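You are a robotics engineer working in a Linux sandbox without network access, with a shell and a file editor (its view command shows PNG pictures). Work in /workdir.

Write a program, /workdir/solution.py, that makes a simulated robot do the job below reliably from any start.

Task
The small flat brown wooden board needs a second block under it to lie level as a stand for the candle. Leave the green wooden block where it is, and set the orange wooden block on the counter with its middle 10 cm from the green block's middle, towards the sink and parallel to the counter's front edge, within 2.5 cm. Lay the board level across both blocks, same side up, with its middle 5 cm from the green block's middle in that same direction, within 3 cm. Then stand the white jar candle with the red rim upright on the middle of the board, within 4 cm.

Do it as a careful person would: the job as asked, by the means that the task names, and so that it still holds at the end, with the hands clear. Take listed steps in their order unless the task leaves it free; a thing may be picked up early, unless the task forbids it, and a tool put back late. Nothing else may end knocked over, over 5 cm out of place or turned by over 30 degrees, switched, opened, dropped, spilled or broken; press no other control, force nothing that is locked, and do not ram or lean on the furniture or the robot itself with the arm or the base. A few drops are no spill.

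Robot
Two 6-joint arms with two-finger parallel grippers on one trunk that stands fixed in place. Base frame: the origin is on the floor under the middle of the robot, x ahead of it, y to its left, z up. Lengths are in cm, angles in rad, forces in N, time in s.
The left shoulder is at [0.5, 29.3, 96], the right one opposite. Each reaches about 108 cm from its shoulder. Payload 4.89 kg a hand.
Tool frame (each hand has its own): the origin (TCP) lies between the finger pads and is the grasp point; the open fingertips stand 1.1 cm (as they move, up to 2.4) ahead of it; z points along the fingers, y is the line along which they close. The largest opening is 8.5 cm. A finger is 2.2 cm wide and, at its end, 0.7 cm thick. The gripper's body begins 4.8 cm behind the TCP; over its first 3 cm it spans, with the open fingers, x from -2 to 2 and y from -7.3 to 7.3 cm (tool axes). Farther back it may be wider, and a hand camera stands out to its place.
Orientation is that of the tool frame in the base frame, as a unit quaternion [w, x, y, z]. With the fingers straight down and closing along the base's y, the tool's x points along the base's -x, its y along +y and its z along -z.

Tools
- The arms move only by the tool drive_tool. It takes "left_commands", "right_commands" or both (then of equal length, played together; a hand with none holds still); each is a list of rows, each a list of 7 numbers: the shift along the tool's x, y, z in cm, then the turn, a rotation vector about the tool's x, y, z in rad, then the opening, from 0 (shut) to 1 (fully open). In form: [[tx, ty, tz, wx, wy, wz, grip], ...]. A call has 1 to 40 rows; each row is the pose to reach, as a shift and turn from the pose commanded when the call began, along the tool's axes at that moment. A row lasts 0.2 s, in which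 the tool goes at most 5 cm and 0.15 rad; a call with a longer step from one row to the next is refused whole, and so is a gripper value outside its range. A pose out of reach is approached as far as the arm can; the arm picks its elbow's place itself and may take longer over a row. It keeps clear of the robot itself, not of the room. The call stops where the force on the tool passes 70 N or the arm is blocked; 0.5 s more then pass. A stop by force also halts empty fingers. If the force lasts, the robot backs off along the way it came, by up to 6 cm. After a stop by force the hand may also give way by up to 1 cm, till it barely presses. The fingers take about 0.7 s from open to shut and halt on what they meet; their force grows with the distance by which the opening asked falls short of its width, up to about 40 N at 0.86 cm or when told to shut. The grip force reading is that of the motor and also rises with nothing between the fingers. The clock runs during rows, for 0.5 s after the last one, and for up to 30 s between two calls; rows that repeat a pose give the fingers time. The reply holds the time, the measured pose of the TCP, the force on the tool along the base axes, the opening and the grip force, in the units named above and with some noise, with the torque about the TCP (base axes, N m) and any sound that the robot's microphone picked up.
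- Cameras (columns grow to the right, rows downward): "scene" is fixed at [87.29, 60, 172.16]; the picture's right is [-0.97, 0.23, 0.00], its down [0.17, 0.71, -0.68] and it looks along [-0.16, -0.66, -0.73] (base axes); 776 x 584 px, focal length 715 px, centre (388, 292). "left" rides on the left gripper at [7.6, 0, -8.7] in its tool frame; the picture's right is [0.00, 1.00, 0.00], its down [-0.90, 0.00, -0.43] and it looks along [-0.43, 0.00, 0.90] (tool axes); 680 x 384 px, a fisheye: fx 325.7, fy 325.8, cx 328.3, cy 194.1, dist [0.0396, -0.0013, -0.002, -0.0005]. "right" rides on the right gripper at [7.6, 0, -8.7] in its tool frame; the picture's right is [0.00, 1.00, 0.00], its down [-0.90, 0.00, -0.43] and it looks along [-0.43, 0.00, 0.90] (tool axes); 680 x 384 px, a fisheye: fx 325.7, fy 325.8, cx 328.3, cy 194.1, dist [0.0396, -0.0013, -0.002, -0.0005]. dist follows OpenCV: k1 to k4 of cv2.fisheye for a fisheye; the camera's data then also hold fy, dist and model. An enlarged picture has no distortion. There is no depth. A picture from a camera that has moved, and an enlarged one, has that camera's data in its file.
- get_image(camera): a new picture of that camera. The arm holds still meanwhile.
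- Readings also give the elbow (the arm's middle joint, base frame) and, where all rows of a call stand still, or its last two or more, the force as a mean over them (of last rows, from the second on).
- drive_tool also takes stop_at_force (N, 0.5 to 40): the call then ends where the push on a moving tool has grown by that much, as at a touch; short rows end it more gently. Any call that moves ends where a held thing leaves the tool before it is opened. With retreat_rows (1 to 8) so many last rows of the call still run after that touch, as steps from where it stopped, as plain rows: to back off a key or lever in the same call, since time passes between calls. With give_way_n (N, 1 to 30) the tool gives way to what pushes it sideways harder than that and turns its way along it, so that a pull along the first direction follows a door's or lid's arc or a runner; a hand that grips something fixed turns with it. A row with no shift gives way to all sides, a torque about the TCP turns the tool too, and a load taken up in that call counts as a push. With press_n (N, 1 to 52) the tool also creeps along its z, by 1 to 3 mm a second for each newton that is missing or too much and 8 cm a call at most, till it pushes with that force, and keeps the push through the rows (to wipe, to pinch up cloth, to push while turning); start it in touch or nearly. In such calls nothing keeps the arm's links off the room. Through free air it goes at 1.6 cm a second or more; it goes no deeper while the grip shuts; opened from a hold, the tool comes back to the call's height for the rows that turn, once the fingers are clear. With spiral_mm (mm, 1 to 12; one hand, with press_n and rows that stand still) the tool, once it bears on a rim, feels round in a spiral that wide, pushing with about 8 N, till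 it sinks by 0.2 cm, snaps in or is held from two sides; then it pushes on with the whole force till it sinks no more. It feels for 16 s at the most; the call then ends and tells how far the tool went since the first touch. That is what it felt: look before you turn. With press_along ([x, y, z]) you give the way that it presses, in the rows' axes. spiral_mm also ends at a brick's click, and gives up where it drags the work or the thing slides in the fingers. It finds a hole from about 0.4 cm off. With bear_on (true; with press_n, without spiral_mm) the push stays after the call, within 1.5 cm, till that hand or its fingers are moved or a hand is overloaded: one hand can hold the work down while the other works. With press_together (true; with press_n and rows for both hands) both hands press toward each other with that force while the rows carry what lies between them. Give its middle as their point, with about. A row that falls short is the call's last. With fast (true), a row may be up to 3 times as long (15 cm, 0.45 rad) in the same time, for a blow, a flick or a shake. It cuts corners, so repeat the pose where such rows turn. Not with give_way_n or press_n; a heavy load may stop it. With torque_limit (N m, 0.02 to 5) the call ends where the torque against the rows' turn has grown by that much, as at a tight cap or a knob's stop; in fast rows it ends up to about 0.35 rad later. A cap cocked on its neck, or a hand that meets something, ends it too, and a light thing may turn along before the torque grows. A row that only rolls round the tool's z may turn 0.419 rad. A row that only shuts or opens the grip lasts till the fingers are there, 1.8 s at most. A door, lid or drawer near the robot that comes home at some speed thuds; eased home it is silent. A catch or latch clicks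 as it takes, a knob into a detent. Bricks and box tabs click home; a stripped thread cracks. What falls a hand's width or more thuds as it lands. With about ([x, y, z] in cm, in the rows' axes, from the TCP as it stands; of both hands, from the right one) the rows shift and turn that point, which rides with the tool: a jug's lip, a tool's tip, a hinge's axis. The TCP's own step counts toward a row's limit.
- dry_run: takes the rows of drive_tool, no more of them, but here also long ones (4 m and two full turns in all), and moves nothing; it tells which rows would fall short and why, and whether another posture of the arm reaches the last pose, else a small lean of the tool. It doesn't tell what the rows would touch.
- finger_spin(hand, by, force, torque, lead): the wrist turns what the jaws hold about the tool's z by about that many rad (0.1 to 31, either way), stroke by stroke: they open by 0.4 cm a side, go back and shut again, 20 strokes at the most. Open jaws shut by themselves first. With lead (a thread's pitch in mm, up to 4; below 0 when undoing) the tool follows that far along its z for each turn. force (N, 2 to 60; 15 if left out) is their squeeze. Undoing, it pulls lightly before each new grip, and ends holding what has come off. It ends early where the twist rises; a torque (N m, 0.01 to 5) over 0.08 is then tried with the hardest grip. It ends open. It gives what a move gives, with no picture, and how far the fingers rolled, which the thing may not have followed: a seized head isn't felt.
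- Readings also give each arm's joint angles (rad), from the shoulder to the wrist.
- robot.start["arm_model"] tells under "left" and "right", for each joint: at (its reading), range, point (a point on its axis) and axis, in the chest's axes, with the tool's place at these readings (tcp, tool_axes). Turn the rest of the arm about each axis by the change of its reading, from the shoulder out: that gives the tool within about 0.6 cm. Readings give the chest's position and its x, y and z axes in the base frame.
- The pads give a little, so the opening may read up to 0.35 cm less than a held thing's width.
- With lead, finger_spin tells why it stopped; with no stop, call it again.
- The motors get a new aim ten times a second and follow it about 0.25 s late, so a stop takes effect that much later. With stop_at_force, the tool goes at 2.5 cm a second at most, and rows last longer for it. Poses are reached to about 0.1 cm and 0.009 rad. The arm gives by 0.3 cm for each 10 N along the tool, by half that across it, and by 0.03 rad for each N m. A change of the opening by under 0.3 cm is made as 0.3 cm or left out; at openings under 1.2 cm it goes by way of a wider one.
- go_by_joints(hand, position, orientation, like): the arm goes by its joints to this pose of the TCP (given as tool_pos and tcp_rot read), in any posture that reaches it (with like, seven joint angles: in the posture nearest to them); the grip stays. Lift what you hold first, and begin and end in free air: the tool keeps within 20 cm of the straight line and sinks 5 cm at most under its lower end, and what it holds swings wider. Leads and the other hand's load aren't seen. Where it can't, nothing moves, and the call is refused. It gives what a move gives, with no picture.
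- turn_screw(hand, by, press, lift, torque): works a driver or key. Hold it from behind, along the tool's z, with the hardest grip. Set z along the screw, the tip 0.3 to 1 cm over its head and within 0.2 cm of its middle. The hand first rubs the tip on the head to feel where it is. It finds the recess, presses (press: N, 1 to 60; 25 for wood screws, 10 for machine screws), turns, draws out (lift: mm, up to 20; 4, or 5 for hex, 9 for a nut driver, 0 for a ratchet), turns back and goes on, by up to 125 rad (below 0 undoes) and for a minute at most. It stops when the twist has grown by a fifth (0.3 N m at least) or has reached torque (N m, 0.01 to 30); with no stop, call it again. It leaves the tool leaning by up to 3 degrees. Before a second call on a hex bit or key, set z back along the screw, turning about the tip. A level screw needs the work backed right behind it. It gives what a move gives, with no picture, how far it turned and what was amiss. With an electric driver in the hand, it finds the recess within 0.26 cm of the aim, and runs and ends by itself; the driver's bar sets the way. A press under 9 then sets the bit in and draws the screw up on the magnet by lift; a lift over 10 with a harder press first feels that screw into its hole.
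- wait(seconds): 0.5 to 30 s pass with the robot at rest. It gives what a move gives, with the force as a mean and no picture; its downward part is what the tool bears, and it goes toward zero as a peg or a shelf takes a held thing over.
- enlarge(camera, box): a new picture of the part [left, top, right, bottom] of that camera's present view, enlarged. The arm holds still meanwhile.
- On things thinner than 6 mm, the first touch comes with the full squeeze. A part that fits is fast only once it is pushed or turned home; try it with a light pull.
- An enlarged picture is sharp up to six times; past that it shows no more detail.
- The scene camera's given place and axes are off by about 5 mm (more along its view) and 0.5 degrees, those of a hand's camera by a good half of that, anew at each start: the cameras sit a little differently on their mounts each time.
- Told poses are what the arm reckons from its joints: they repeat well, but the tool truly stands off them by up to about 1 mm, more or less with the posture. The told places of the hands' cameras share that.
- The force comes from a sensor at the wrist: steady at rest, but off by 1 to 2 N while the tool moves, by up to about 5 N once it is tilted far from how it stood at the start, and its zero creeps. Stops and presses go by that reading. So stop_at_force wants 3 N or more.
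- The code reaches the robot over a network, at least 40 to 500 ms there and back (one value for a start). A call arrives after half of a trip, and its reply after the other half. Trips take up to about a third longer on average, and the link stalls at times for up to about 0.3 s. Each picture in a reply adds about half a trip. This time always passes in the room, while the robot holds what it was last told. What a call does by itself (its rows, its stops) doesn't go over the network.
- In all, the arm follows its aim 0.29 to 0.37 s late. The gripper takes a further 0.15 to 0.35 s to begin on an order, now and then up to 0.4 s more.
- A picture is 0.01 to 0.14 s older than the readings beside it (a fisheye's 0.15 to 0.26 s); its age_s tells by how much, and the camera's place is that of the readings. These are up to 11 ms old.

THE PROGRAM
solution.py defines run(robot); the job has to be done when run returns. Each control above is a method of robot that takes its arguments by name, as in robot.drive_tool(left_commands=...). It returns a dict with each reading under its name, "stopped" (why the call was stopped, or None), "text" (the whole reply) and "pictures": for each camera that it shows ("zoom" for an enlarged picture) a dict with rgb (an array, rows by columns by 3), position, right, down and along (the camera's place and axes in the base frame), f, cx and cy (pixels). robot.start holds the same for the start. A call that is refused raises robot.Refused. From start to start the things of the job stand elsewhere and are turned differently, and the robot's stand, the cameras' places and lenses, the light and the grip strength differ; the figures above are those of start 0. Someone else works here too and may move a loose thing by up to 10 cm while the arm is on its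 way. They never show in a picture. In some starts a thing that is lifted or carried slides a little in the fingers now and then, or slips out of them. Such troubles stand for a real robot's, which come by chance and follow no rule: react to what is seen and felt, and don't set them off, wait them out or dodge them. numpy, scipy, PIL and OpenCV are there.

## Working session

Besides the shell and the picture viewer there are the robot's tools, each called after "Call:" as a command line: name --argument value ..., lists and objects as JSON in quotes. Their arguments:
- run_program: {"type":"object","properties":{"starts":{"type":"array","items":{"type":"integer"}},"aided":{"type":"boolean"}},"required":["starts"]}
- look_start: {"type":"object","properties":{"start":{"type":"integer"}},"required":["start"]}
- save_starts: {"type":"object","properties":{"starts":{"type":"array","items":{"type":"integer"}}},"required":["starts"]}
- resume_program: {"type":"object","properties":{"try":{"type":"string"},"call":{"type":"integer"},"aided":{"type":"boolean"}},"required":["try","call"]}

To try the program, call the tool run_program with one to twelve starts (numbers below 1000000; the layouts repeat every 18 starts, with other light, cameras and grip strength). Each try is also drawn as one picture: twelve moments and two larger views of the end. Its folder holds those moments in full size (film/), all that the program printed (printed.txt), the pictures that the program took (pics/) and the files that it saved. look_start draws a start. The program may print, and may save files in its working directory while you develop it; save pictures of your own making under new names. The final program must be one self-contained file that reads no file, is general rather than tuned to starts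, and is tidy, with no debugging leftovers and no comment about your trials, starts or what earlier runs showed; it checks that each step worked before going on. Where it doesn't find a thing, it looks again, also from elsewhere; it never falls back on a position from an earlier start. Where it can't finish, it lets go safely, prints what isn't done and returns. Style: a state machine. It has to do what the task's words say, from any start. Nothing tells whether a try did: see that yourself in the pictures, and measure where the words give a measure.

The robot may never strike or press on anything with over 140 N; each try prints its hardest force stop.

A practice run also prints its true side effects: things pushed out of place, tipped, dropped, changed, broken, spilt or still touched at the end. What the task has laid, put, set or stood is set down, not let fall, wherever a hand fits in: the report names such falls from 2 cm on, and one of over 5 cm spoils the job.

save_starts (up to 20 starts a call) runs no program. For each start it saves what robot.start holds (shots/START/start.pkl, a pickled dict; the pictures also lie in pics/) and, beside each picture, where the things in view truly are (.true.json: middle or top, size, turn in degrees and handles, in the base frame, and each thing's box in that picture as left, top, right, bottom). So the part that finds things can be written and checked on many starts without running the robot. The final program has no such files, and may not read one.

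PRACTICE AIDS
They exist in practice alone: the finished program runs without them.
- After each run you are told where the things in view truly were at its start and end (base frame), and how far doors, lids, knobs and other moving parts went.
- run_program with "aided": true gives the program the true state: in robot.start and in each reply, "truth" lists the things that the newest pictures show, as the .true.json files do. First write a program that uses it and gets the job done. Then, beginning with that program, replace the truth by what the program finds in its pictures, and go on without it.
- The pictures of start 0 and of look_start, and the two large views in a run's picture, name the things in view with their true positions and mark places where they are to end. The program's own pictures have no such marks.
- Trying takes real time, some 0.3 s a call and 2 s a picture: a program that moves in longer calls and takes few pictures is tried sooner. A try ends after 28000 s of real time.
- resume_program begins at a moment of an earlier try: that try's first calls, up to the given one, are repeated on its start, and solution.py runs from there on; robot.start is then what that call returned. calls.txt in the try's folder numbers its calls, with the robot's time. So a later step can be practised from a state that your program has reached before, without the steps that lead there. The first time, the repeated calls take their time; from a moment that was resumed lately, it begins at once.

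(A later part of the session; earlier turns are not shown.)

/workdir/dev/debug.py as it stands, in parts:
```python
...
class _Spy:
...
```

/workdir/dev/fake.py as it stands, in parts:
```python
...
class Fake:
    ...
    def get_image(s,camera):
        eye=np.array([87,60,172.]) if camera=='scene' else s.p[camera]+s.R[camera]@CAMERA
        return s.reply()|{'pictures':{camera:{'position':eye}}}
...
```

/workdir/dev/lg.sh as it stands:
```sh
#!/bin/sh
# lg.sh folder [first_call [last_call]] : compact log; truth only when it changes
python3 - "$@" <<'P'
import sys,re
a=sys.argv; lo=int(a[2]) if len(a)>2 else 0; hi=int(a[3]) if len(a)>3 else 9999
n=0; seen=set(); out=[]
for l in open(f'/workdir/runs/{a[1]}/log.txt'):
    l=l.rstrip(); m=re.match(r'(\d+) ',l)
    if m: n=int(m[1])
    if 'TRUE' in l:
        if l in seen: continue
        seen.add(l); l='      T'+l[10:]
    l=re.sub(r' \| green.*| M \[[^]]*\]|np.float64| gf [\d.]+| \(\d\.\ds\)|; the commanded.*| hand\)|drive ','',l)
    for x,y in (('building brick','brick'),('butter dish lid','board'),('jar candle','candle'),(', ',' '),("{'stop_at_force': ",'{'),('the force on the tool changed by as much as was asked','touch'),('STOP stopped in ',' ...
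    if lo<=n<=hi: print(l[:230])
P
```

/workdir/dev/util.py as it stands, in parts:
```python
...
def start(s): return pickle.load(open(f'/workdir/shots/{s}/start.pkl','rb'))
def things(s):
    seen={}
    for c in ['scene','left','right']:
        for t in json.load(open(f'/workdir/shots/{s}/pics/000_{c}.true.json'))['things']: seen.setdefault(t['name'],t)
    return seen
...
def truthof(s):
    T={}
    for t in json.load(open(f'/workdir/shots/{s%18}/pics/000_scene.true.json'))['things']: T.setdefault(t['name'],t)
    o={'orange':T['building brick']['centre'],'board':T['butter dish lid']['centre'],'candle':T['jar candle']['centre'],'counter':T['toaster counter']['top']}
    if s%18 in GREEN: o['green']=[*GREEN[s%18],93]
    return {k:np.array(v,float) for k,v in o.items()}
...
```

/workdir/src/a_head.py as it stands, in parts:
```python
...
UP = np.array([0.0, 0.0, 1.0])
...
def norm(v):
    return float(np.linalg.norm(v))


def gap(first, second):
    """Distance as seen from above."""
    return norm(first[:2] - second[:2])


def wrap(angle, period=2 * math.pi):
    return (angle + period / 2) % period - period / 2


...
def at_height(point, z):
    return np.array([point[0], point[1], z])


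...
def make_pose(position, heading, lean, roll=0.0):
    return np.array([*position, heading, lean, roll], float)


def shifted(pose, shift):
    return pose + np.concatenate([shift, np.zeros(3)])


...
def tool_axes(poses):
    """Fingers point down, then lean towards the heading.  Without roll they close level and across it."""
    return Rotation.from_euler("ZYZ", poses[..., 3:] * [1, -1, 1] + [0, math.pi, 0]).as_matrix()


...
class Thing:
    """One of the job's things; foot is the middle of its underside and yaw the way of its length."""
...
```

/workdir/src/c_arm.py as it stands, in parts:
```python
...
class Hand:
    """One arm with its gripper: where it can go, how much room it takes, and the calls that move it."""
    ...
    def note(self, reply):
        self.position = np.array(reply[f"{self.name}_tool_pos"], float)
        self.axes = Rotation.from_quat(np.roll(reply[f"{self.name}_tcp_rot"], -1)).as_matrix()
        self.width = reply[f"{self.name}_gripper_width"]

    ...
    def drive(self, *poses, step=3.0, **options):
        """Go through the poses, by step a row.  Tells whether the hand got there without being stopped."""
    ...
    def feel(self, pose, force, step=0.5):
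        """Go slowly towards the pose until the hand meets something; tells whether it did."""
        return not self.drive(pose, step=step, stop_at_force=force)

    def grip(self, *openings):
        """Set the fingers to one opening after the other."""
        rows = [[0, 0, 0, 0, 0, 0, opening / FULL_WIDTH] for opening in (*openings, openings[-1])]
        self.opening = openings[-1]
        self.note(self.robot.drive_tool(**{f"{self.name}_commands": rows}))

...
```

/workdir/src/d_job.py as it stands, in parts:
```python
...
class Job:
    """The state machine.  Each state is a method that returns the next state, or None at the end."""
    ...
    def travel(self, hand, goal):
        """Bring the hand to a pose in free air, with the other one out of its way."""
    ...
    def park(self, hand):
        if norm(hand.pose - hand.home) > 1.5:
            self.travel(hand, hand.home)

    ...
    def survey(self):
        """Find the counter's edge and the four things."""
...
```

```bash
cd /workdir && dev/lg.sh 009_start2 | head -175 | cut -c1-200
```

```text
STATE survey |  | edge None
1 t 0 image scene eye [51.6 59.2 171.2]
      T brick [79.3 -37.1 93] yaw -90 tilt 0
      T board [74.4 25.3 91.6] yaw 0 tilt 0
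      T candle [89.7 -23.3 97.2] yaw 162 tilt 0
   look ('scene' 'green' 'orange' 'board' 'candle') -> green [100.73 -11.32 91] yaw 89 seen 1.00; orange [80.29 -38.3 91] yaw 87 seen 1.00; board [74.87 24.63 91] yaw 1 seen 0.99; candle [90.81 -24.75
   route left [65.1 22 122 0 0.3 0]
2 t 2.6 left 6  p [65.04 22.03 121.97] F [0.1 0.2 -1.3] w 8.52
3 t 2.6 image left eye [55.3 22.1 128]
   route right [65.2 -22 122 0 0.3 0]
4 t 4.5 right 5  p [65.23 -22 121.98] F [-0.2 0.2 0.5] w 8.52
5 t 4.5 image right eye [55.4 -22 128]
STATE inspect_blocks
   route left [40 42 120 0 0 0]
6 t 8.7 left 11  p [39.95 41.84 120] F [0.6 -0.9 -0.3] w 8.52
   route right [92.9 -13.9 107.2 -2.6 -0.5 -0]
7 t 15.4 right 30  p [92.83 -13.81 107.35] F [-1 0.3 1.2] w 8.52
8 t 16.5 right 2  p [92.83 -13.82 107.35] F [-0.8 0.3 1.1] w 8.52
9 t 16.5 image right eye [95.1 -12.6 118.5]
      T brick [100 -10.3 93] yaw -90 tilt 0
   look ('right' 'green') -> green [100.36 -10.12 91] yaw -89 seen 1.00
STATE take_block
10 t 18.2 right 2  p [92.83 -13.82 107.35] F [-0.9 0.4 0.9] w 7.25
   route right [78.7 -30.9 106.8 -1.6 -0.4 0] [78.7 -36.9 98.8 -1.6 -0.4 0]
11 t 21.9 right 14  p [78.76 -36.82 98.75] F [-0.2 0.5 0.9] w 7.25
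12 t 21.9 image right eye [78.7 -33.1 109.6]
   look ('right' 'orange') -> orange [79.4 -36.6 91] yaw -90 seen 0.95
13 t 23.2 right 2  p [79.35 -36.57 98.28] F [-0.5 0.2 0.8] w 7.25
14 t 25.9 right 10 {6} p [79.45 -36.6 93.83] F [-0.2 0.2 1.5] w 7.25
15 t 28.2 right 2  p [79.45 -36.6 93.83] F [-0.2 0.4 1.5] w 4.01
16 t 28.2 image right eye [79.5 -33 104.7]
      T brick [79.4 -37.1 93] yaw -90 tilt 0
   look ('right' 'orange') -> orange [79.62 -36.57 91] yaw -88 seen 0.81
17 t 29.7 right 3  p [79.43 -36.61 95.29] F [-0.2 0.6 0.1] w 4.01
STATE set_block
   route right [75 -21.6 95.3 -1.6 -0.4 0] [75 -9.6 95.3 -1.6 -0.4 0] [87.4 -0.2 95.3 -1.6 -0.4 0]
18 t 35.2 right 23  p [87.53 -0.15 95.35] F [-0.5 0.2 0.5] w 4.01
19 t 37.2 right 8 {5} p [87.39 -0.21 93.99] F [-0.4 0.3 1.7] w 4.01 STOP row 7 (right: touch
20 t 39.5 right 6  p [87.39 -0.2 93.98] F [-0.1 0.6 1.1] w 6.84
21 t 41.4 right 6  p [87.38 -0.23 99.01] F [-0.4 0.4 0.5] w 6.84
STATE inspect_blocks
   route right [94.1 -13.8 107.2 -2.6 -0.5 -0]
22 t 44.5 right 11  p [94.04 -13.76 107.28] F [-0.2 0.6 0.6] w 6.84
23 t 46.2 right 2  p [94.03 -13.76 107.29] F [-0.2 0.7 0.6] w 8.52
24 t 46.2 image right eye [96.2 -12.5 118.5]
      T brick [87.4 -0.7 93] yaw -92 tilt 0
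   look ('right' 'green') -> green [100.36 -10.12 91] yaw -89 seen 1.00
STATE take_block
STATE push_block
25 t 48.3 left 2  p [39.95 41.87 120] F [0.2 0 -0.5] w 4.73
   route right [40 -42 120 0 0 0]
26 t 54.5 right 27  p [39.9 -41.74 120.09] F [0.6 0.5 -0.1] w 8.52
   route left [81.3 -0.2 98.8 -0 0.7 0]
27 t 59.1 left 19  p [81.22 -0.17 98.79] F [-0.7 1.1 -2.5] w 4.73
28 t 59.1 image left eye [69.9 -0.2 100.5]
   look ('left' 'orange') -> orange [86.01 -0.88 91] yaw -87 seen 0.66
STATE inspect_blocks
   route left [40 42 120 0 0 0]
29 t 64.1 left 19  p [40.12 42 120.1] F [0.4 -0.1 -0.4] w 4.73
   route right [94.1 -13.8 107.2 -2.6 -0.5 -0]
30 t 70.2 right 27  p [94.04 -13.69 107.29] F [-0.6 0.6 1.4] w 8.52
31 t 71.3 right 2  p [94.03 -13.69 107.31] F [-0.6 0.5 1.2] w 8.52
32 t 71.3 image right eye [96.2 -12.4 118.5]
   look ('right' 'green') -> green [100.36 -10.12 91] yaw -89 seen 1.00
STATE take_block
STATE push_block
33 t 73 left 2  p [40.12 42.01 120.1] F [0.4 -0.1 -0.3] w 4.73
   route right [40 -42 120 0 0 0]
34 t 79.1 right 27  p [39.88 -41.86 119.83] F [0.3 0.4 0.1] w 8.52
   route left [79.9 -0.9 98.8 -0 0.7 0]
35 t 83.6 left 19  p [79.92 -0.78 98.75] F [-0.8 1.3 -2.4] w 4.73
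36 t 83.6 image left eye [68.6 -0.8 100.4]
   look ('left' 'orange') -> orange [85.93 -0.85 91] yaw -83 seen 0.65
37 t 87.2 left 11 {6} p [79.89 -0.86 93.79] F [-0.8 1 -2] w 4.73
38 t 94.7 left 34 {10} p [96.24 -0.94 93.79] F [-1.1 0.8 -2.8] w 4.73
39 t 96.2 left 4  p [95.27 -0.84 93.81] F [0.4 1.1 -2.3] w 4.73
40 t 98.1 left 6  p [95.17 -0.86 98.78] F [-0.2 1.3 -2.4] w 4.73
STATE inspect_blocks
   route left [40 42 120 0 0 0]
41 t 103.2 left 22  p [40.06 42.19 119.74] F [0.7 -0.1 -0.8] w 4.73
   route right [94.1 -13.8 107.2 -2.6 -0.5 -0]
42 t 109.3 right 27  p [94.1 -13.87 107.1] F [-0.4 0.4 1.1] w 8.52
43 t 110.4 right 2  p [94.08 -13.86 107.13] F [-0.4 0.3 1.2] w 8.52
44 t 110.4 image right eye [96.4 -12.6 118.3]
      T brick [100.4 -0.7 93] yaw -90 tilt 0
   look ('right' 'green') -> green [100.36 -10.07 91] yaw -89 seen 1.00
   route right [94.1 -3.8 107.2 -2.6 -0.5 0]
45 t 112.3 right 4  p [94.04 -3.78 107.23] F [0 0.1 0.9] w 8.52
46 t 113.4 right 2  p [94.05 -3.76 107.22] F [-0.5 0.5 1.1] w 8.52
47 t 113.4 image right eye [96.3 -2.5 118.4]
   look ('right' 'orange') -> orange [100.82 -0.47 91] yaw -89 seen 1.00
STATE inspect_board
   route right [71.9 21 105.7 -2.1 -0.3 -0]
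48 t 116.8 right 11  p [71.97 21.06 105.7] F [-0.3 0.5 0.7] w 8.52
49 t 117.9 right 2  p [71.98 21.04 105.69] F [-0.2 0.3 0.8] w 8.52
50 t 117.9 image right eye [74.4 25.1 116.2]
   look ('right' 'board') -> 
   route right [40 -42 120 0 0 0]
51 t 124.2 right 22  p [40.27 -42.15 119.84] F [0 0.6 0.3] w 8.52
   route left [76.6 29.2 105.7 1 -0.3 -0]
52 t 127.5 left 13  p [76.59 29.12 105.64] F [1 -0.2 0.1] w 4.73
53 t 129.2 left 2  p [76.58 29.15 105.64] F [1.1 -0.6 -0.2] w 8.52
54 t 129.2 image left eye [74.3 25.1 116.1]
   look ('left' 'board') -> board [74.73 25.18 91] yaw 1 seen 0.98
STATE draw_board
55 t 131.4 left 2  p [76.58 29.15 105.64] F [1 -0.2 -0.1] w 4.73
   route left [85.8 25.4 97.4 0 0 0]
56 t 134.7 left 13  p [85.84 25.46 97.4] F [-0.4 -0.2 -0.4] w 4.73
57 t 134.7 image left eye [78.3 25.3 106.1]
   look ('left' 'board') -> 
58 t 137.7 left 9 {5} p [85.84 25.43 93.43] F [0.4 0.1 0.4] w 4.73
59 t 141.8 left 17 {15} p [78.13 25.18 93.47] F [1 -0.3 -0.4] w 4.73
60 t 142.9 left 2  p [78.95 25.2 93.42] F [0.3 0.1 -0.6] w 4.73
61 t 144.8 left 6  p [78.96 25.2 98.36] F [0.5 0.4 -0.6] w 4.73
STATE inspect_board
   route left [73 25 105.7 0 -0.3 -0]
62 t 146.3 left 4  p [73 25 105.77] F [0.4 -1.2 -0.4] w 4.73
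63 t 148.1 left 2  p [72.99 25 105.78] F [0.2 -1.3 -0.1] w 8.52
64 t 148.1 image left eye [68.4 25 116.3]
      T board [68.3 25 91.6] yaw 1 tilt 0
   look ('left' 'board') -> board [68.02 24.81 91] yaw 2 seen 0.97
STATE take_board
65 t 150 left 2  p [72.99 25 105.78] F [0.4 -1.6 -0.4] w 5.45
   route left [46.9 15 114 -0 0.5 0]
66 t 152.7 left 10  p [46.93 15.08 113.99] F [-0.2 0.5 -1.7] w 5.45
67 t 157.8 go_by left 0  p [52.96 18.98 110.03] F [-0.2 -0.7 -4.2] w 5.45
   route left [54.4 24.3 103.7 0 1.6 1.6]
68 t 159.3 left 4  p [54.41 24.37 103.65] F [-1.4 -0.8 -3.7] w 5.45
69 t 159.3 image left eye [45.5 31.7 103.6]
   look ('left' 'board') -> board [67.11 25.56 91] yaw 3 seen 0.72
   route left [54.4 24.3 91.7 0 1.6 1.6]
70 t 162 left 5  p [54.34 24.31 91.6] F [-0.9 -0.8 -3.7] w 5.45
71 t 165.5 left 14 {6} p [60.59 24.58 91.64] F [-0.8 -0.7 -3.7] w 5.45
72 t 167.4 left 2  p [60.58 24.58 91.64] F [-0.9 -1 -3.9] w 1.27
73 t 168.7 left 3  p [60.58 24.59 93.16] F [-1.1 -0.9 -5.4] w 1.27
STATE lay_board
   route left [72 -2.6 99 0 1.6 1.6] [91.3 -2.6 99 0 1.6 1.6] [91.3 -2.6 99 -0 1.4 1.6]
74 t 175.5 left 29  p [91.23 -2.71 98.85] F [-1 0 -4.7] w 1.27
75 t 177.8 left 9 {4} p [91.24 -2.66 97.39] F [-0.8 -0.2 -4.3] w 1.27 STOP row 9 (left: touch
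76 t 180.3 left 6  p [91.24 -2.67 97.42] F [-1.2 -0.7 -3.5] w 5.4
77 t 182.7 left 8  p [84.71 -2.67 97.4] F [-0.7 0 -4.3] w 5.4
STATE inspect_board
   route left [52.9 19 110 -0 1.6 1.6]
78 t 186 left 13  p [52.96 18.96 110.04] F [-0.2 -0.9 -3.8] w 5.4
79 t 191 go_by left 0  p [46.94 15.01 113.99] F [-0.2 1 -1.6] w 5.4
   route left [93.7 5.6 106.9 2.1 -0.7 -0]
80 t 197.5 left 29  p [93.7 5.76 106.79] F [1.5 1.4 -1.3] w 5.4
81 t 199 left 2  p [93.69 5.76 106.82] F [1.6 1.5 -1.5] w 8.47
82 t 199 image left eye [93.9 5.6 118.3]
      T board [98.7 -2.4 95.6] yaw 0 tilt 0
   look ('left' 'board') -> board [99.25 -2.24 95] yaw 0 seen 0.99
STATE inspect_candle
   route left [84.6 -15 114.1 2.1 -0.7 -0]
83 t 202 left 8  p [84.66 -15.06 113.98] F [2.2 0.9 -1.4] w 8.47
84 t 203.1 left 2  p [84.68 -15.03 113.99] F [2.1 1.4 -1.5] w 8.47
85 t 203.1 image left eye [84.8 -15.2 125.5]
   look ('left' 'candle') -> candle [90.3 -23.34 91] yaw 0 seen 1.00
STATE take_candle
STATE recover
STATE inspect_board
   route left [93 1.4 108.5 2.6 -0.5 0]
86 t 205.9 left 8  p [92.86 1.43 108.52] F [0.5 0.4 -1.9] w 8.47
87 t 207 left 2  p [92.86 1.42 108.51] F [1 0.7 -1.9] w 8.47
88 t 207 image left eye [95.1 0.2 119.7]
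   look ('left' 'board') -> board [99.26 -2.14 95] yaw 0 seen 0.90
STATE take_board
89 t 209.1 left 2  p [92.86 1.42 108.51] F [1 0.5 -1.9] w 5.4
   route left [46.9 15 114 -0 0.5 0]
90 t 216.2 left 32  p [46.98 15.13 114.18] F [0.3 0.4 -1.7] w 5.4
91 t 221.2 go_by left 0  p [52.95 19.03 109.98] F [-0.7 -0.9 -3.5] w 5.4
   route left [85.7 -2.2 109.1 0 1.4 1.6]
92 t 224.5 left 13  p [85.71 -2.21 108.97] F [-0.2 0.3 -3.6] w 5.4
93 t 224.5 image left eye [77.2 5.4 110.5]
   look ('left' 'board') -> board [99.06 -1.96 95] yaw -0 seen 0.89
   route left [85.7 -2.2 97.1 0 1.4 1.6]Traceback (most recent call last):
  File "<stdin>", line 12, in <module>
BrokenPipeError: [Errno 32] Broken pipe
```

```bash
cd /workdir && dev/lg.sh 009_start2 100 130 | cut -c1-200; echo ======; grep -n "take_candle" runs/009_start6/log.txt | cut -c1-50; python3 - <<'P'
import re
L=open('/workdir/runs/009_start6/log.txt').read().split('\n')
i=[k for k,l in enumerate(L) if l.startswith('STATE take_candle')][0]
for l in L[i:i+48]:
    if 'TRUE' in l and 'candle' not in l: continue
    print(re.sub(r' \| green.*','',l)[:220])
P
```

```text
100 t 241 left 6  p [93.26 -4.96 97.07] F [-0.6 -0.4 -3.9] w 5.4
101 t 243.3 left 8  p [86.76 -4.24 97.08] F [0.2 -0.4 -4.3] w 5.4
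STATE inspect_board
   route left [52.9 19 110 -0 1.6 1.6]
102 t 246.8 left 14  p [52.97 19.02 110.12] F [-0.6 -1 -3.9] w 5.4
103 t 251.8 go_by left 0  p [46.96 15.04 113.97] F [-0.4 0.6 -2.2] w 5.4
   route left [91 -5.6 106.9 -3.1 -0.7 -0]
104 t 260.2 left 38  p [90.97 -5.62 106.92] F [-0.2 1.2 -2.3] w 5.4
105 t 261.9 left 2  p [90.97 -5.61 106.91] F [-0.2 1.3 -2.2] w 8.47
106 t 261.9 image left eye [91.3 -5.6 118.4]
      T board [100.2 -5.8 95.6] yaw -5 tilt 0
   look ('left' 'board') -> board [100.62 -5.38 95] yaw -6 seen 0.96
STATE inspect_candle
   route left [78.8 -23.3 111.9 -3.1 -0.9 -0]
107 t 264.7 left 8  p [78.75 -23.3 111.98] F [-0.3 1.2 -2.9] w 8.47
108 t 265.8 left 2  p [78.76 -23.28 111.98] F [-0.5 1.1 -3.1] w 8.47
109 t 265.8 image left eye [76.8 -23.2 123.3]
   look ('left' 'candle') -> candle [90.17 -22.92 91] yaw 0 seen 1.00
STATE take_candle
110 t 268.1 right 2  p [40.3 -42.15 119.84] F [0.3 0.7 0.3] w 4.2
   route left [40 42 120 0 0 0]
111 t 275.8 left 35  p [40.05 41.96 119.97] F [0.6 -0.6 -0.5] w 8.47
   route right [87.8 -18.5 108.1 0.6 0.8 0]
112 t 279.9 right 17  p [87.79 -18.54 108.04] F [-0.2 0.9 1.7] w 4.2
113 t 279.9 image right eye [78.3 -25.1 108.5]
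   look ('right' 'candle') -> candle [89.06 -23.4 91] yaw 0 seen 1.00
STATE inspect_candle
   route right [84 -21.1 112 2.3 -0.1 0] [85 -21.1 116.9 2.6 -0.3 0]
114 t 286.7 right 28  p [84.94 -21 116.93] F [0.5 0.5 -0.1] w 4.2
115 t 288.4 right 2  p [84.94 -21.02 116.94] F [0.3 0.5 0] w 8.52
116 t 288.4 image right eye [89 -23.4 127.4]
   look ('right' 'candle') -> candle [90.07 -23.49 91] yaw 0 seen 1.00
STATE take_candle
117 t 290.6 right 2  p [84.97 -21.08 116.96] F [0.4 0.7 0.4] w 4.2
   route right [84 -21 112.1 2.3 -0.1 0] [87.7 -19.1 108.1 0.6 0.8 0]
118 t 297 right 28  p [87.63 -19.08 108.11] F [-0.5 0.5 1.6] w 4.2
119 t 297 image right eye [78.1 -25.6 108.6]
   look ('right' 'candle') -> candle [89.03 -23.4 91] yaw 0 seen 1.00
120 t 301 right 14 {5} p [87.66 -19.05 102.09] F [-0.5 1 1.9] w 4.2
121 t 302.7 right 2  p [87.67 -19.06 102.11] F [0.5 0.1 2.5] w 1.15
122 t 304 right 3  p [87.64 -19.05 103.49] F [-0.4 0.9 -4] w 1.15
STATE stand_candle
   route right [98.4 -10 109.9 0.6 0.8 0] [98.4 -0.9 109.9 0.6 0.8 0]
123 t 308.5 right 14  p [98.31 -0.96 109.94] F [-0.4 1.1 -2.9] w 0.48
124 t 309.9 right 13 {5} p [98.35 -1.01 109.74] F [-0.9 0.4 -0.1] w 0.48 STOP row 4 (right: touch
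125 t 314.1 right 6  p [98.34 -0.94 109.71] F [0.3 -0.4 1.6] w 4.25
126 t 316.2 right 7  p [98.36 -0.99 115.66] F [-0.5 1.1 0.9] w 4.25
STATE inspect_candle
   route right [75 -5.4 115.7 1.6 0.2 0] [75 -5.4 115.7 2.8 -0.7 0] [89.3 -5.4 117.2 3.1 -0.9 0]
127 t 324.6 right 38  p [89.25 -5.44 117.28] F [-0.2 0.5 1.3] w 4.25
128 t 326.3 right 2  p [89.25 -5.44 117.28] F [0 0.6 1.4] w 8.52
129 t 326.3 image right eye [87.2 -5.5 128.6]
      T brick [100 8.2 93] yaw -101 tilt 0
      T board [99.9 6.8 95.6] yaw -39 tilt 0
      T candle [104.5 -15.7 96.4] yaw -139 tilt 90
      T brick [98.6 0 93] yaw -96 tilt 0
   look ('right' 'candle') -> 
   route right [40 -42 120 0 0 0]
130 t 334.4 right 35  p [39.99 -41.91 119.88] F [0.4 0.9 0.4] w 8.52
   route left [89.3 -5.4 117.2 -3.1 -0.9 -0]
======
296:STATE take_candle | green [87.99, 8.42, 91.0] 
344:STATE take_candle | green [87.99, 8.42, 91.0] 
375:END 367.4 150 survey inspect_blocks take_block
STATE take_candle
119 t 282.9 drive left 2  p [87.26, -4.89, 114.08] F [0.4, 0.4, -0.2] M [-0.01, 0.05, -0.07] w 4.24 gf 0.1 
   route left [75.0, -1.7, 108.1, 1.4, -0.2, 0.0] [81.0, -1.7, 108.1, 0.0, 0.8, 0.0] [91.5, -7.7, 108.1, 0.0, 0.8, 0.0] (0.2s)
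120 t 291.0 drive left 35  p [91.6, -7.66, 108.14] F [-1.6, 1.6, 1.3] M [-0.1, -0.05, -0.14] w 4.24 gf 0.1 
121 t 291.0 image left eye [80.2, -7.6, 108.6] 
      TRUE jar candle [91.1, -12.7, 97.2] yaw -75.0 tilt 0 
   look ('left', 'candle') -> candle [92.01, -12.84, 91.0] yaw 0 seen 1.00 (0.2s)
122 t 295.1 drive left 14 {'stop_at_force': 5} p [91.51, -7.61, 102.03] F [-1.7, 1.1, 1.4] M [-0.05, -0.04, -0.09] w 4.24 gf 0.1 
123 t 297.0 drive left 2  p [91.49, -7.63, 102.06] F [-1.8, 0.1, 2.9] M [0.05, 0.03, -0.07] w 1.2 gf 21.3 
124 t 298.4 drive left 3  p [91.57, -7.58, 103.33] F [-1.7, 1.5, -4.0] M [0.2, 0.02, -0.12] w 0.96 gf 22.0 
STATE stand_candle
   route left [88.5, 13.4, 109.8, 0.0, 0.8, 0.0] [88.5, 18.3, 109.8, 0.0, 0.8, 0.0] (0.1s)
125 t 300.6 drive left 16  p [89.87, 3.75, 106.81] F [-1.6, 1.1, 1.2] M [-0.04, -0.02, -0.09] w 0.0 gf 17.3 STOP stopped in row 7 (left hand): the held thing left the tool; the commanded pose is now the measured one
STATE recover
126 t 303.7 drive left 6  p [89.86, 3.75, 106.83] F [-1.6, 1.0, 1.3] M [-0.03, -0.02, -0.06] w 4.2 gf 0.0 
127 t 305.9 drive left 7  p [89.87, 3.71, 112.83] F [-1.3, 1.3, 1.7] M [-0.06, 0.05, -0.11] w 4.2 gf 0.0 
   route left [78.0, 6.7, 112.8, 1.0, 0.2, 0.0] [78.0, 6.7, 112.8, 2.1, -0.5, 0.0] [85.8, 5.0, 115.7, 2.1, -0.5, 0.0] (0.1s)
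128 t 313.6 drive left 34  p [85.75, 5.0, 115.72] F [0.1, 0.3, 0.3] M [-0.01, 0.01, -0.03] w 4.2 gf 0.1 
129 t 315.5 drive left 2  p [85.73, 5.02, 115.75] F [0.2, 0.1, 0.4] M [0.01, 0.04, -0.05] w 8.52 gf 0.1 
130 t 315.5 image left eye [87.2, 2.9, 127.0] 
      TRUE jar candle [91.1, -3.8, 97.2] yaw -50.0 tilt 0 
   look ('left', 'candle') -> candle [91.07, -3.68, 91.0] yaw 0 seen 1.00 (0.2s)
STATE inspect_board
   route left [85.5, 17.4, 109.7, 2.1, -0.3, -0.0] (0.0s)
131 t 317.9 drive left 5  p [85.58, 17.38, 109.72] F [0.0, 0.5, 1.0] M [0.0, 0.01, 0.0] w 8.52 gf 0.0 
132 t 319.1 drive left 2  p [85.6, 17.4, 109.72] F [-0.3, 0.3, 0.4] M [0.01, -0.06, 0.03] w 8.52 gf 0.1 
133 t 319.1 image left eye [88.1, 13.3, 120.2] 
      TRUE jar candle [91.1, -3.8, 97.2] yaw -50.0 tilt 0 
   look ('left', 'board') -> board [87.89, 13.29, 95.0] yaw -2 seen 0.99 (0.4s)
STATE inspect_candle
   route left [87.4, 2.6, 115.7, 2.1, -0.5, -0.0] (0.0s)
134 t 321.9 drive left 6  p [87.42, 2.56, 115.69] F [-0.2, 0.6, 0.2] M [-0.01, 0.01, -0.05] w 8.52 gf 0.0 
135 t 323.2 drive left 2  p [87.41, 2.56, 115.7] F [-0.3, 0.1, 0.4] M [0.06, -0.01, -0.01] w 8.52 gf 0.1 
136 t 323.2 image left eye [88.8, 0.3, 126.9] 
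      TRUE jar candle [91.1, -3.8, 97.2] yaw -50.0 tilt 0 
   look ('left', 'candle') -> candle [91.08, -3.71, 91.0] yaw 0 seen 1.00 (0.2s)
```

```bash
cd /workdir && for f in runs/008_start0 runs/008_start7 runs/009_start0 runs/009_start2 runs/009_start6; do echo $f; grep -E " gf (1[0-9]|[2-9][0-9])" $f/log.txt | sed -E 's/.*(F \[.*gf [0-9.]+).*/\1/' | tail -n 9; done; cat > dev/t3.py <<'P'
import sys; sys.path.insert(0,'/workdir/dev')
from util import *
exec(''.join(open(f'/workdir/src/{n}.py').read() for n in ('a_head','b_vision','c_arm','d_job')))
class R: pass
r=R(); r.start=start(2); h=Hand(r,'right'); print(h.shoulder,h.offset,h.upper_arm,h.forearm,h.link,h.length,h.limits)
for k in range(18):
    T=truthof(k); e=T['counter'][0]-21.5
    print(k,e,*[f"{n} d{T[n][0]-e:.1f} y{T[n][1]:.1f}" for n in('green','orange','board','candle')], 'cy',T['counter'][1])
P
python3 dev/t3.py
```

```text
runs/008_start0
F [0.6, 0.7, 0.4] M [-0.14, 0.09, 0.05] w 4.0 gf 39.3
F [0.0, 0.1, -1.2] M [0.01, 0.01, 0.0] w 4.0 gf 39.8
F [0.8, 0.2, -0.2] M [-0.06, 0.13, 0.03] w 4.0 gf 39.8
F [0.6, 0.4, 0.6] M [-0.1, 0.08, 0.06] w 4.0 gf 39.8
runs/008_start7
F [0.6, -0.2, 0.9] M [0.05, 0.08, -0.01] w 4.0 gf 20.0
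F [-1.3, 0.3, -0.8] M [0.04, -0.18, -0.09] w 1.28 gf 21.4
F [-1.5, 0.3, -0.6] M [0.07, -0.01, -0.1] w 1.28 gf 21.3
F [-1.6, 0.2, -0.8] M [0.07, -0.06, -0.1] w 1.28 gf 21.0
F [-2.0, -0.5, 1.8] M [0.04, -0.42, 0.03] w 1.32 gf 20.7
F [3.5, -2.7, 0.5] M [0.25, 0.52, 0.15] w 0.72 gf 21.1
F [2.8, -2.2, -5.7] M [0.52, 0.38, 0.14] w 0.72 gf 20.8
F [2.4, -2.2, -5.7] M [0.52, 0.31, 0.14] w 0.72 gf 20.6
F [2.7, -1.5, -4.0] M [0.4, 0.48, 0.09] w 0.72 gf 21.2
runs/009_start0
F [0.1, -0.1, 0.5] M [-0.03, 0.01, 0.02] w 4.0 gf 38.9
F [0.0, 0.1, -1.1] M [0.01, 0.01, -0.01] w 4.0 gf 39.0
F [0.2, 1.4, -0.3] M [-0.22, 0.05, 0.0] w 4.0 gf 38.4
F [0.4, -0.1, 0.4] M [-0.06, 0.09, 0.02] w 4.0 gf 39.1
runs/009_start2
F [-0.8, -0.2, -4.3] M [0.03, -0.47, -0.09] w 1.27 gf 38.2
F [-0.3, -0.7, -1.8] M [0.1, -0.85, -0.01] w 1.32 gf 38.4
F [-0.6, -0.7, -5.2] M [0.05, -0.54, -0.02] w 1.27 gf 38.7
F [-0.8, 0.1, -4.7] M [-0.04, -0.47, -0.11] w 1.27 gf 38.8
F [0.4, 0.2, -1.7] M [0.01, -0.68, 0.06] w 1.27 gf 38.5
F [0.5, 0.1, 2.5] M [-0.13, 0.28, -0.04] w 1.15 gf 39.1
F [-0.4, 0.9, -4.0] M [0.02, 0.23, -0.12] w 1.15 gf 39.3
F [-0.4, 1.1, -2.9] M [-0.06, 0.41, -0.11] w 0.48 gf 36.6
F [-0.9, 0.4, -0.1] M [-0.08, 0.41, -0.1] w 0.48 gf 36.8
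runs/009_start6
F [-1.9, 1.7, 0.2] M [0.06, 0.16, -0.17] w 1.28 gf 22.2
F [-1.5, 1.9, 1.1] M [0.04, 0.26, -0.22] w 1.28 gf 21.6
F [-1.8, 0.1, 2.9] M [0.05, 0.03, -0.07] w 1.2 gf 21.3
F [-1.7, 1.5, -4.0] M [0.2, 0.02, -0.12] w 0.96 gf 22.0
F [-1.6, 1.1, 1.2] M [-0.04, -0.02, -0.09] w 0.0 gf 17.3
F [-0.5, -0.5, 1.6] M [0.01, -0.05, -0.03] w 0.92 gf 21.4
F [-1.3, 1.1, -4.5] M [0.16, -0.09, -0.06] w 0.92 gf 21.7
F [-1.1, 0.6, -4.1] M [0.24, -0.02, -0.02] w 0.92 gf 22.4
F [-1.8, 1.1, -2.5] M [0.13, -0.04, -0.05] w 0.92 gf 21.9
[  5.99 -41.98  96.  ] 13.39982 42.49981357794878 39.19751567652725 9.994730191806418 24.198009952053546 [[-2.96706  2.96706]
 [-1.65806  1.95477]
 [ 0.03491  2.86234]
 [-1.15192  4.76475]
 [-2.96706  2.96706]
 [-3.05433  3.05433]]
0 69.5 green d19.2 y-13.3 orange d5.0 y-25.5 board d21.4 y13.9 candle d20.2 y-44.7 cy -20.0
1 64.5 green d13.9 y-8.1 orange d3.5 y-5.2 board d11.6 y24.2 candle d14.3 y-36.3 cy -20.0
2 64.5 green d35.5 y-10.3 orange d14.8 y-37.1 board d9.9 y25.3 candle d25.2 y-23.3 cy -20.0
3 64.5 green d11.8 y0.0 orange d15.9 y-11.4 board d30.6 y19.2 candle d20.4 y-31.8 cy -15.0
4 64.5 green d24.1 y-23.0 orange d2.0 y-2.1 board d29.6 y22.5 candle d10.2 y-39.1 cy -20.0
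5 64.5 green d18.7 y-12.0 orange d8.2 y12.5 board d16.3 y30.0 candle d10.5 y-38.1 cy -15.0
6 64.5 green d23.6 y8.3 orange d8.9 y-9.7 board d33.3 y31.2 candle d26.6 y-12.7 cy -10.0
7 59.5 green d11.3 y-3.0 orange d11.5 y-24.1 board d23.9 y20.1 candle d10.2 y-41.6 cy -15.0
8 64.5 green d15.4 y-5.5 orange d28.4 y-7.6 board d16.8 y18.9 candle d10.3 y-19.5 cy -20.0
9 64.5 green d19.2 y-6.6 orange d6.1 y7.0 board d31.2 y30.7 candle d12.8 y-24.1 cy -10.0
10 59.5 green d27.9 y-9.9 orange d6.3 y-34.1 board d19.5 y25.5 candle d22.7 y-22.3 cy -20.0
11 59.5 green d18.8 y-18.2 orange d31.3 y-4.7 board d15.9 y24.8 candle d7.9 y-41.6 cy -15.0
12 59.5 green d14.9 y-14.9 orange d5.4 y-13.9 board d22.4 y30.3 candle d5.7 y-32.6 cy -15.0
13 64.5 green d25.6 y-9.5 orange d2.5 y6.0 board d27.7 y11.4 candle d9.3 y-22.0 cy -15.0
14 64.5 green d26.1 y1.8 orange d9.9 y-0.8 board d20.9 y25.7 candle d5.5 y-29.1 cy -20.0
15 64.5 green d20.8 y-1.0 orange d7.3 y-1.5 board d17.7 y30.4 candle d9.9 y-15.3 cy -10.0
16 59.5 green d14.2 y3.4 orange d25.2 y-4.8 board d21.2 y24.4 candle d12.6 y-30.6 cy -15.0
17 59.5 green d30.5 y-8.5 orange d10.6 y-17.8 board d12.0 y24.1 candle d6.9 y-40.0 cy -20.0
```

```bash
cd /workdir && cat > dev/x_candle.py <<'P'

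def run(robot):
    spy = _Spy(robot); job = Job(spy); job.survey()
    def truth():
        rep = spy.get_image(camera="scene"); T = rep["truth"]
        if isinstance(T, dict): T = T["things"]
        t = [t for t in T if t["name"] == "jar candle"][0]; return np.array(t["centre"]), t["tilt"], t["yaw"]
    hand = job.right; job.park(job.left)
    for lean, bite, off in TRIALS:
        c, tilt, _ = truth()
        if tilt > 5: print("toppled"); break
        candle = job.things["candle"] = Thing("candle", at_height(c, 91))
        pose = make_pose(at_height(candle.foot + [off, 5.15, 0], candle.top - bite), 0, lean)
        back = -tool_axes(pose)[:, 2]
        hand.grip(3.5); job.travel(hand, shifted(pose, 7 * back))
        met = hand.feel(pose, 5)
        hand.grip(0.0); W = [hand.width]; p0 = hand.pose.copy()
        c1, t1, y1 = truth()
        ok = hand.drive(shifted(p0, 1.5 * UP), step=0.75); W.append(hand.width)
        c2, t2, y2 = truth()
        hand.note(spy.wait(seconds=4)); W.append(hand.width)
        ok = hand.drive(shifted(p0, [-3, 7, 1.5]), shifted(p0, [0, 0, 1.5]), step=2); W.append(hand.width)
        c3, t3, y3 = truth()
        hand.feel(shifted(p0, -0.5 * UP), 5, step=0.3); dz = hand.pose[2] - p0[2]
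        hand.grip(1.8, 2.4, 3.0, 3.5); hand.drive(shifted(hand.pose, 7 * back), step=1.5)
        print(f"lean {lean} bite {bite} off {off} met {met} W {W} shut {(c1-c).round(1)} t{t1} | lift {(c2-c1).round(1)} t{t2} | carry {(c3-c1).round(1)} t{t3} yaw {y3-y1:.0f} | down {dz:.1f}")
P
(cat src/a_head.py src/b_vision.py src/c_arm.py src/d_job.py dev/debug.py dev/x_candle.py; echo "TRIALS=[(0,2.0,0),(0.3,2.5,0),(0.5,2.4,0),(0.5,2.4,0.6),(0.65,2.2,0),(0.65,2.2,0.6),(0.65,2.2,-0.6),(0.8,1.6,0),(0.8,1.6,-0.6),(0.8,1.4,0.5)]") > solution.py
```

```text
(no output)
```

Call:
run_program --starts '[7,0]' --aided true

```text
start 7: the program ran to its end; ended at 242 s after 146 calls; force stops 0; side effects: none; picture: runs/010_start7/film.png
truly, at the start (base frame, cm): building brick middle [71.0, -24.1, 93.0], turned -90.0 degrees; toaster counter top [81.0, -15.0, 91.0], turned -90.0 degrees; butter dish lid middle [83.4, 20.1, 91.6], turned 0.0 degrees; jar candle middle [69.7, -41.6, 97.2], turned 161.0 degrees; building brick middle [70.8, -3.0, 93.0], turned -90.0 degrees
truly, at the end (base frame, cm): building brick middle [71.0, -24.1, 93.0], turned -90.0 degrees; toaster counter top [81.0, -15.0, 91.0], turned -90.0 degrees; butter dish lid middle [83.4, 20.1, 91.6], turned 0.0 degrees; jar candle middle [67.1, -44.6, 97.2], turned 158.0 degrees; honey bottle middle [82.0, -56.5, 100.5], turned -90.0 degrees; toaster browning dial middle [95.0, -30.7, 94.8], turned to 100.0 degrees (shut 0.0, open 250.0); envelope middle [95.0, -49.0, 91.0], its own corners [[87.7, -40.5, 91.0], [92.6, -59.9, 91.0], [102.3, -57.5, 91.0], [97.4, -38.1, 91.0]], 100% lying open; envelope middle [95.5, -48.5, 91.1], its own corners [[92.1, -37.9, 91.0],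 [89.0, -57.6, 91.0], [98.9, -59.2, 91.0], [102.0, -39.4, 91.1]], 100% lying open; toaster cancel button middle [94.8, -24.7, 94.8], slid to -0.0 (shut 0.0, open 0.2); utensil drawer middle [84.1, -33.6, 74.4], slid to 0.0 (shut 0.0, open 45.0); building brick middle [70.8, -3.0, 93.0], turned -90.0 degrees; sponge middle [67.0, -82.0, 92.6]
truly, parts that move: toaster browning dial turns from 0 (shut) to 250 (open) degrees: 100 at the start, 100 to 100 on the way, 100 at the end; toaster lever slides from 0 (shut) to 76 (open) mm: -0 at the start, -0 to -0 on the way, -0 at the end; utensil drawer slides from 0 (shut) to 450 (open) mm: 0 at the start, 0 to 0 on the way, 0 at the end; toaster cancel button slides from 0 (shut) to 2 (open) mm: -0 at the start, -0 to -0 on the way, -0 at the end
lean 0 bite 2.0 off 0 met False W [0.0, 0.0, 0.0, 0.0] shut [-2.6 -4.6  0. ] t0 | lift [0. 0. 0.] t0 | carry [0. 0. 0.] t0 yaw 0 | down -0.6
lean 0.3 bite 2.5 off 0 met False W [0.76, 0.76, 0.76, 0.76] shut [0.  0.2 0.1] t0 | lift [ 0.  -0.1  1.5] t1 | carry [ 0.  -0.1  1.5] t1 yaw 0 | down 0.0
lean 0.5 bite 2.4 off 0 met False W [0.96, 0.96, 0.96, 0.96] shut [-0.3  0.4  0.1] t0 | lift [0.  0.  1.5] t1 | carry [ 0.1 -0.1  1.5] t1 yaw 0 | down 0.0
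lean 0.5 bite 2.4 off 0.6 met False W [0.96, 0.96, 0.96, 0.96] shut [0.4 0.3 0.1] t0 | lift [0.  0.  1.5] t1 | carry [ 0.  -0.1  1.5] t1 yaw 0 | down -0.0
lean 0.65 bite 2.2 off 0 met False W [1.16, 1.16, 1.16, 1.16] shut [-0.5  0.4  0.1] t0 | lift [ 0.  -0.1  1.4] t1 | carry [0.  0.  1.5] t1 yaw 0 | down 0.0
lean 0.65 bite 2.2 off 0.6 met False W [1.16, 1.16, 1.16, 1.16] shut [0.  0.4 0.1] t0 | lift [0.1 0.  1.4] t1 | carry [ 0.  -0.1  1.4] t1 yaw -1 | down 0.0
lean 0.65 bite 2.2 off -0.6 met True W [0.0, 0.0, 0.0, 0.0] shut [-0.1  0.2  0. ] t0 | lift [0. 0. 0.] t0 | carry [0. 0. 0.] t0 yaw 0 | down -0.5
lean 0.8 bite 1.6 off 0 met False W [1.28, 1.12, 1.12, 1.12] shut [-0.5  0.5  0. ] t0 | lift [ 0.5 -0.2  1.4] t4 | carry [ 0.5 -0.3  1.4] t4 yaw 2 | down 0.4
lean 0.8 bite 1.6 off -0.6 met True W [0.52, 0.44, 0.44, 0.4] shut [-0.8  0.9  0. ] t0 | lift [-0.9  0.5  0.7] t8 | carry [-1.2  0.5  0.7] t9 yaw -10 | down 0.2
lean 0.8 bite 1.4 off 0.5 met False W [1.28, 1.04, 1.04, 1.04] shut [0.1 0.4 0. ] t0 | lift [1.  0.3 0.9] t7 | carry [0.8 0.2 1.1] t7 yaw 5 | down 0.9

start 0: the program ran to its end; ended at 259 s after 146 calls; force stops 0; side effects: none; picture: runs/010_start0/film.png
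truly, at the start (base frame, cm): building brick middle [74.5, -25.5, 93.0], turned -90.0 degrees; toaster counter top [91.0, -20.0, 91.0], turned -90.0 degrees; butter dish lid middle [90.9, 13.9, 91.6], turned 0.0 degrees; jar candle middle [89.7, -44.7, 97.2], turned -102.0 degrees
truly, at the end (base frame, cm): building brick middle [74.5, -25.5, 93.0], turned -90.0 degrees; toaster counter top [91.0, -20.0, 91.0], turned -90.0 degrees; butter dish lid middle [90.9, 13.9, 91.6], turned 0.0 degrees; jar candle middle [90.2, -43.4, 97.2], turned -101.0 degrees; toaster browning dial middle [105.0, -35.7, 94.8], turned to 100.0 degrees (shut 0.0, open 250.0); toaster cancel button middle [104.8, -29.7, 94.8], slid to -0.0 (shut 0.0, open 0.2); honey bottle middle [92.0, -61.5, 100.5], turned -90.0 degrees; building brick middle [88.7, -13.3, 93.0], turned -90.0 degrees; envelope middle [105.0, -54.0, 91.0], its own corners [[97.7, -45.5, 91.0], [102.6, -64.9, 91.0], [112.3, -62.5, 91.0], [107.4, -43.1, 91.0]], 100% lying open; envelope middle [105.5, -53.5, 91.1], its own corners [[102.1, -42.9, 91.0], [99.0, -62.6, 91.0], [108.9, -64.2, 91.0], [112.0, -44.4, 91.1]], 100% lying open; toaster lever middle [114.6, -31.7, 103.7], slid to -0.0 (shut 0.0, open 7.6); utensil drawer middle [94.1, -38.6, 74.4], slid to 0.0 (shut 0.0, open 45.0); toaster middle [117.7, -31.4, 100.5], turned -84.0 degrees; rolled oats canister middle [125.0, -48.5, 100.2], turned -120.0 degrees
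truly, parts that move: toaster browning dial turns from 0 (shut) to 250 (open) degrees: 100 at the start, 100 to 100 on the way, 100 at the end; toaster lever slides from 0 (shut) to 76 (open) mm: -0 at the start, -0 to -0 on the way, -0 at the end; utensil drawer slides from 0 (shut) to 450 (open) mm: 0 at the start, 0 to 0 on the way, 0 at the end; toaster cancel button slides from 0 (shut) to 2 (open) mm: -0 at the start, -0 to -0 on the way, -0 at the end
lean 0 bite 2.0 off 0 met False W [0.45, 0.45, 0.45, 0.39] shut [0.  0.1 0. ] t0 | lift [0.  0.  1.5] t1 | carry [0.1 0.  1.5] t0 yaw 0 | down 0.0
lean 0.3 bite 2.5 off 0 met False W [0.67, 0.67, 0.67, 0.67] shut [0.  0.3 0.1] t0 | lift [0.1 0.  1.4] t0 | carry [ 0.  -0.1  1.5] t1 yaw 0 | down -0.0
lean 0.5 bite 2.4 off 0 met False W [0.87, 0.76, 0.76, 0.76] shut [-0.2  0.4  0.1] t0 | lift [ 0.6 -0.3  0. ] t1 | carry [ 0.5 -0.1  0. ] t0 yaw 6 | down 1.5
lean 0.5 bite 2.4 off 0.6 met False W [0.95, 0.95, 0.95, 0.95] shut [0.4 0.2 0.1] t1 | lift [0.  0.  1.5] t1 | carry [ 0.  -0.1  1.5] t1 yaw -1 | down 0.0
lean 0.65 bite 2.2 off 0 met False W [1.15, 1.15, 1.15, 1.04] shut [-0.5  0.3  0.1] t0 | lift [-0.1  0.   1.5] t1 | carry [ 0.3 -0.1  1.1] t3 yaw 2 | down 0.5
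lean 0.65 bite 2.2 off 0.6 met False W [1.23, 1.23, 1.23, 0.81] shut [0.1 0.3 0.1] t0 | lift [0.  0.1 1.4] t1 | carry [ 0.7 -0.2 -0.1] t0 yaw 6 | down 1.7
lean 0.65 bite 2.2 off -0.6 met True W [0.95, 0.95, 0.95, 0.95] shut [-1.1  0.1  0.1] t0 | lift [0.  0.  1.1] t1 | carry [0.1 0.  1.3] t1 yaw 0 | down 0.2
lean 0.8 bite 1.6 off 0 met True W [1.15, 1.15, 1.15, 1.15] shut [-0.4  0.4  0.1] t0 | lift [0.  0.  1.5] t1 | carry [0.  0.  1.5] t0 yaw 0 | down 0.1
lean 0.8 bite 1.6 off -0.6 met True W [0.0, 0.0, 0.0, 0.0] shut [-0.1  0.3  0. ] t0 | lift [0. 0. 0.] t0 | carry [0. 0. 0.] t0 yaw 0 | down -0.4
lean 0.8 bite 1.4 off 0.5 met False W [1.15, 1.15, 1.15, 1.15] shut [0.1 0.4 0.1] t0 | lift [0.  0.  1.5] t1 | carry [0.  0.  1.5] t0 yaw 0 | down 0.0
```

```bash
cd /workdir && cat > dev/x_candle.py <<'P'

def run(robot):
    spy = _Spy(robot); job = Job(spy); job.survey()
    def truth(hand, name):
        rep = spy.get_image(camera="scene"); T = rep["truth"]
        if isinstance(T, dict): T = T["things"]
        t = min([t for t in T if t["name"] == name], key=lambda t: gap(np.array(t["centre"]), job.things["candle" if "candle" in name else "orange"].foot))
        return np.array(t["centre"]), t["tilt"], t["yaw"]
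    hand = job.right; job.park(job.left)
    for k in range(8):
        name = "candle" if k % 2 == 0 else "orange"; tn = "jar candle" if k % 2 == 0 else "building brick"
        for again in range(2):
            c, tilt, yaw = truth(hand, tn)
            if tilt > 5 and name == "candle": print("toppled"); return
            if again and gap(c, th.foot) < 0.5: break
            if again: print("moved", (c - th.foot)[:2].round(1))
            th = job.things[name] = Thing(name, at_height(c, 91), wrap(math.radians(yaw), math.pi))
            pose = make_pose(at_height(th.foot + [0.4, 5.0, 0], th.top - 2.3), 0, 0.5) if name == "candle" else make_pose(at_height(c, 93.6), th.yaw, 0)
            back = -tool_axes(pose)[:, 2]
            hand.grip(3.5 if name == "candle" else 7.2); job.travel(hand, shifted(pose, 7 * back))
        met = hand.feel(pose, 5)
        hand.grip(0.0); W = [hand.width]; p0 = hand.pose.copy()
        c1, t1, y1 = truth(hand, tn); S = []
        for way in ([0, 0, 1.5], [-2, 0, 1.5], [0, 0, 4.8], [-3, 0, 4.8], [0, 0, 4.8]):
            ok = hand.drive(shifted(p0, way), step=1.0); W.append(hand.width)
            c2, t2, y2 = truth(hand, tn); d = (c2 - c1 - (hand.pose - p0)[:3]).round(1)
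            S.append("." if norm(d) < 0.3 else f"{d}t{t2}" + ("" if ok else "LOST"))
            if hand.width < 0.15: break
        hand.feel(at_height(p0, p0[2] - 0.5).tolist() + p0[3:].tolist() if False else shifted(p0, -0.5 * UP), 5, step=0.3); dz = hand.pose[2] - p0[2]
        hand.grip(*np.linspace(hand.width + 0.8, 3.5 if name == "candle" else 7.2, 4)); hand.drive(shifted(hand.pose, 7 * back), step=1.5)
        print(name[0], W[0], W[-1], *S, f"down {dz:.1f}")
P
cat src/a_head.py src/b_vision.py src/c_arm.py src/d_job.py dev/debug.py dev/x_candle.py > solution.py
```

```text
(no output)
```

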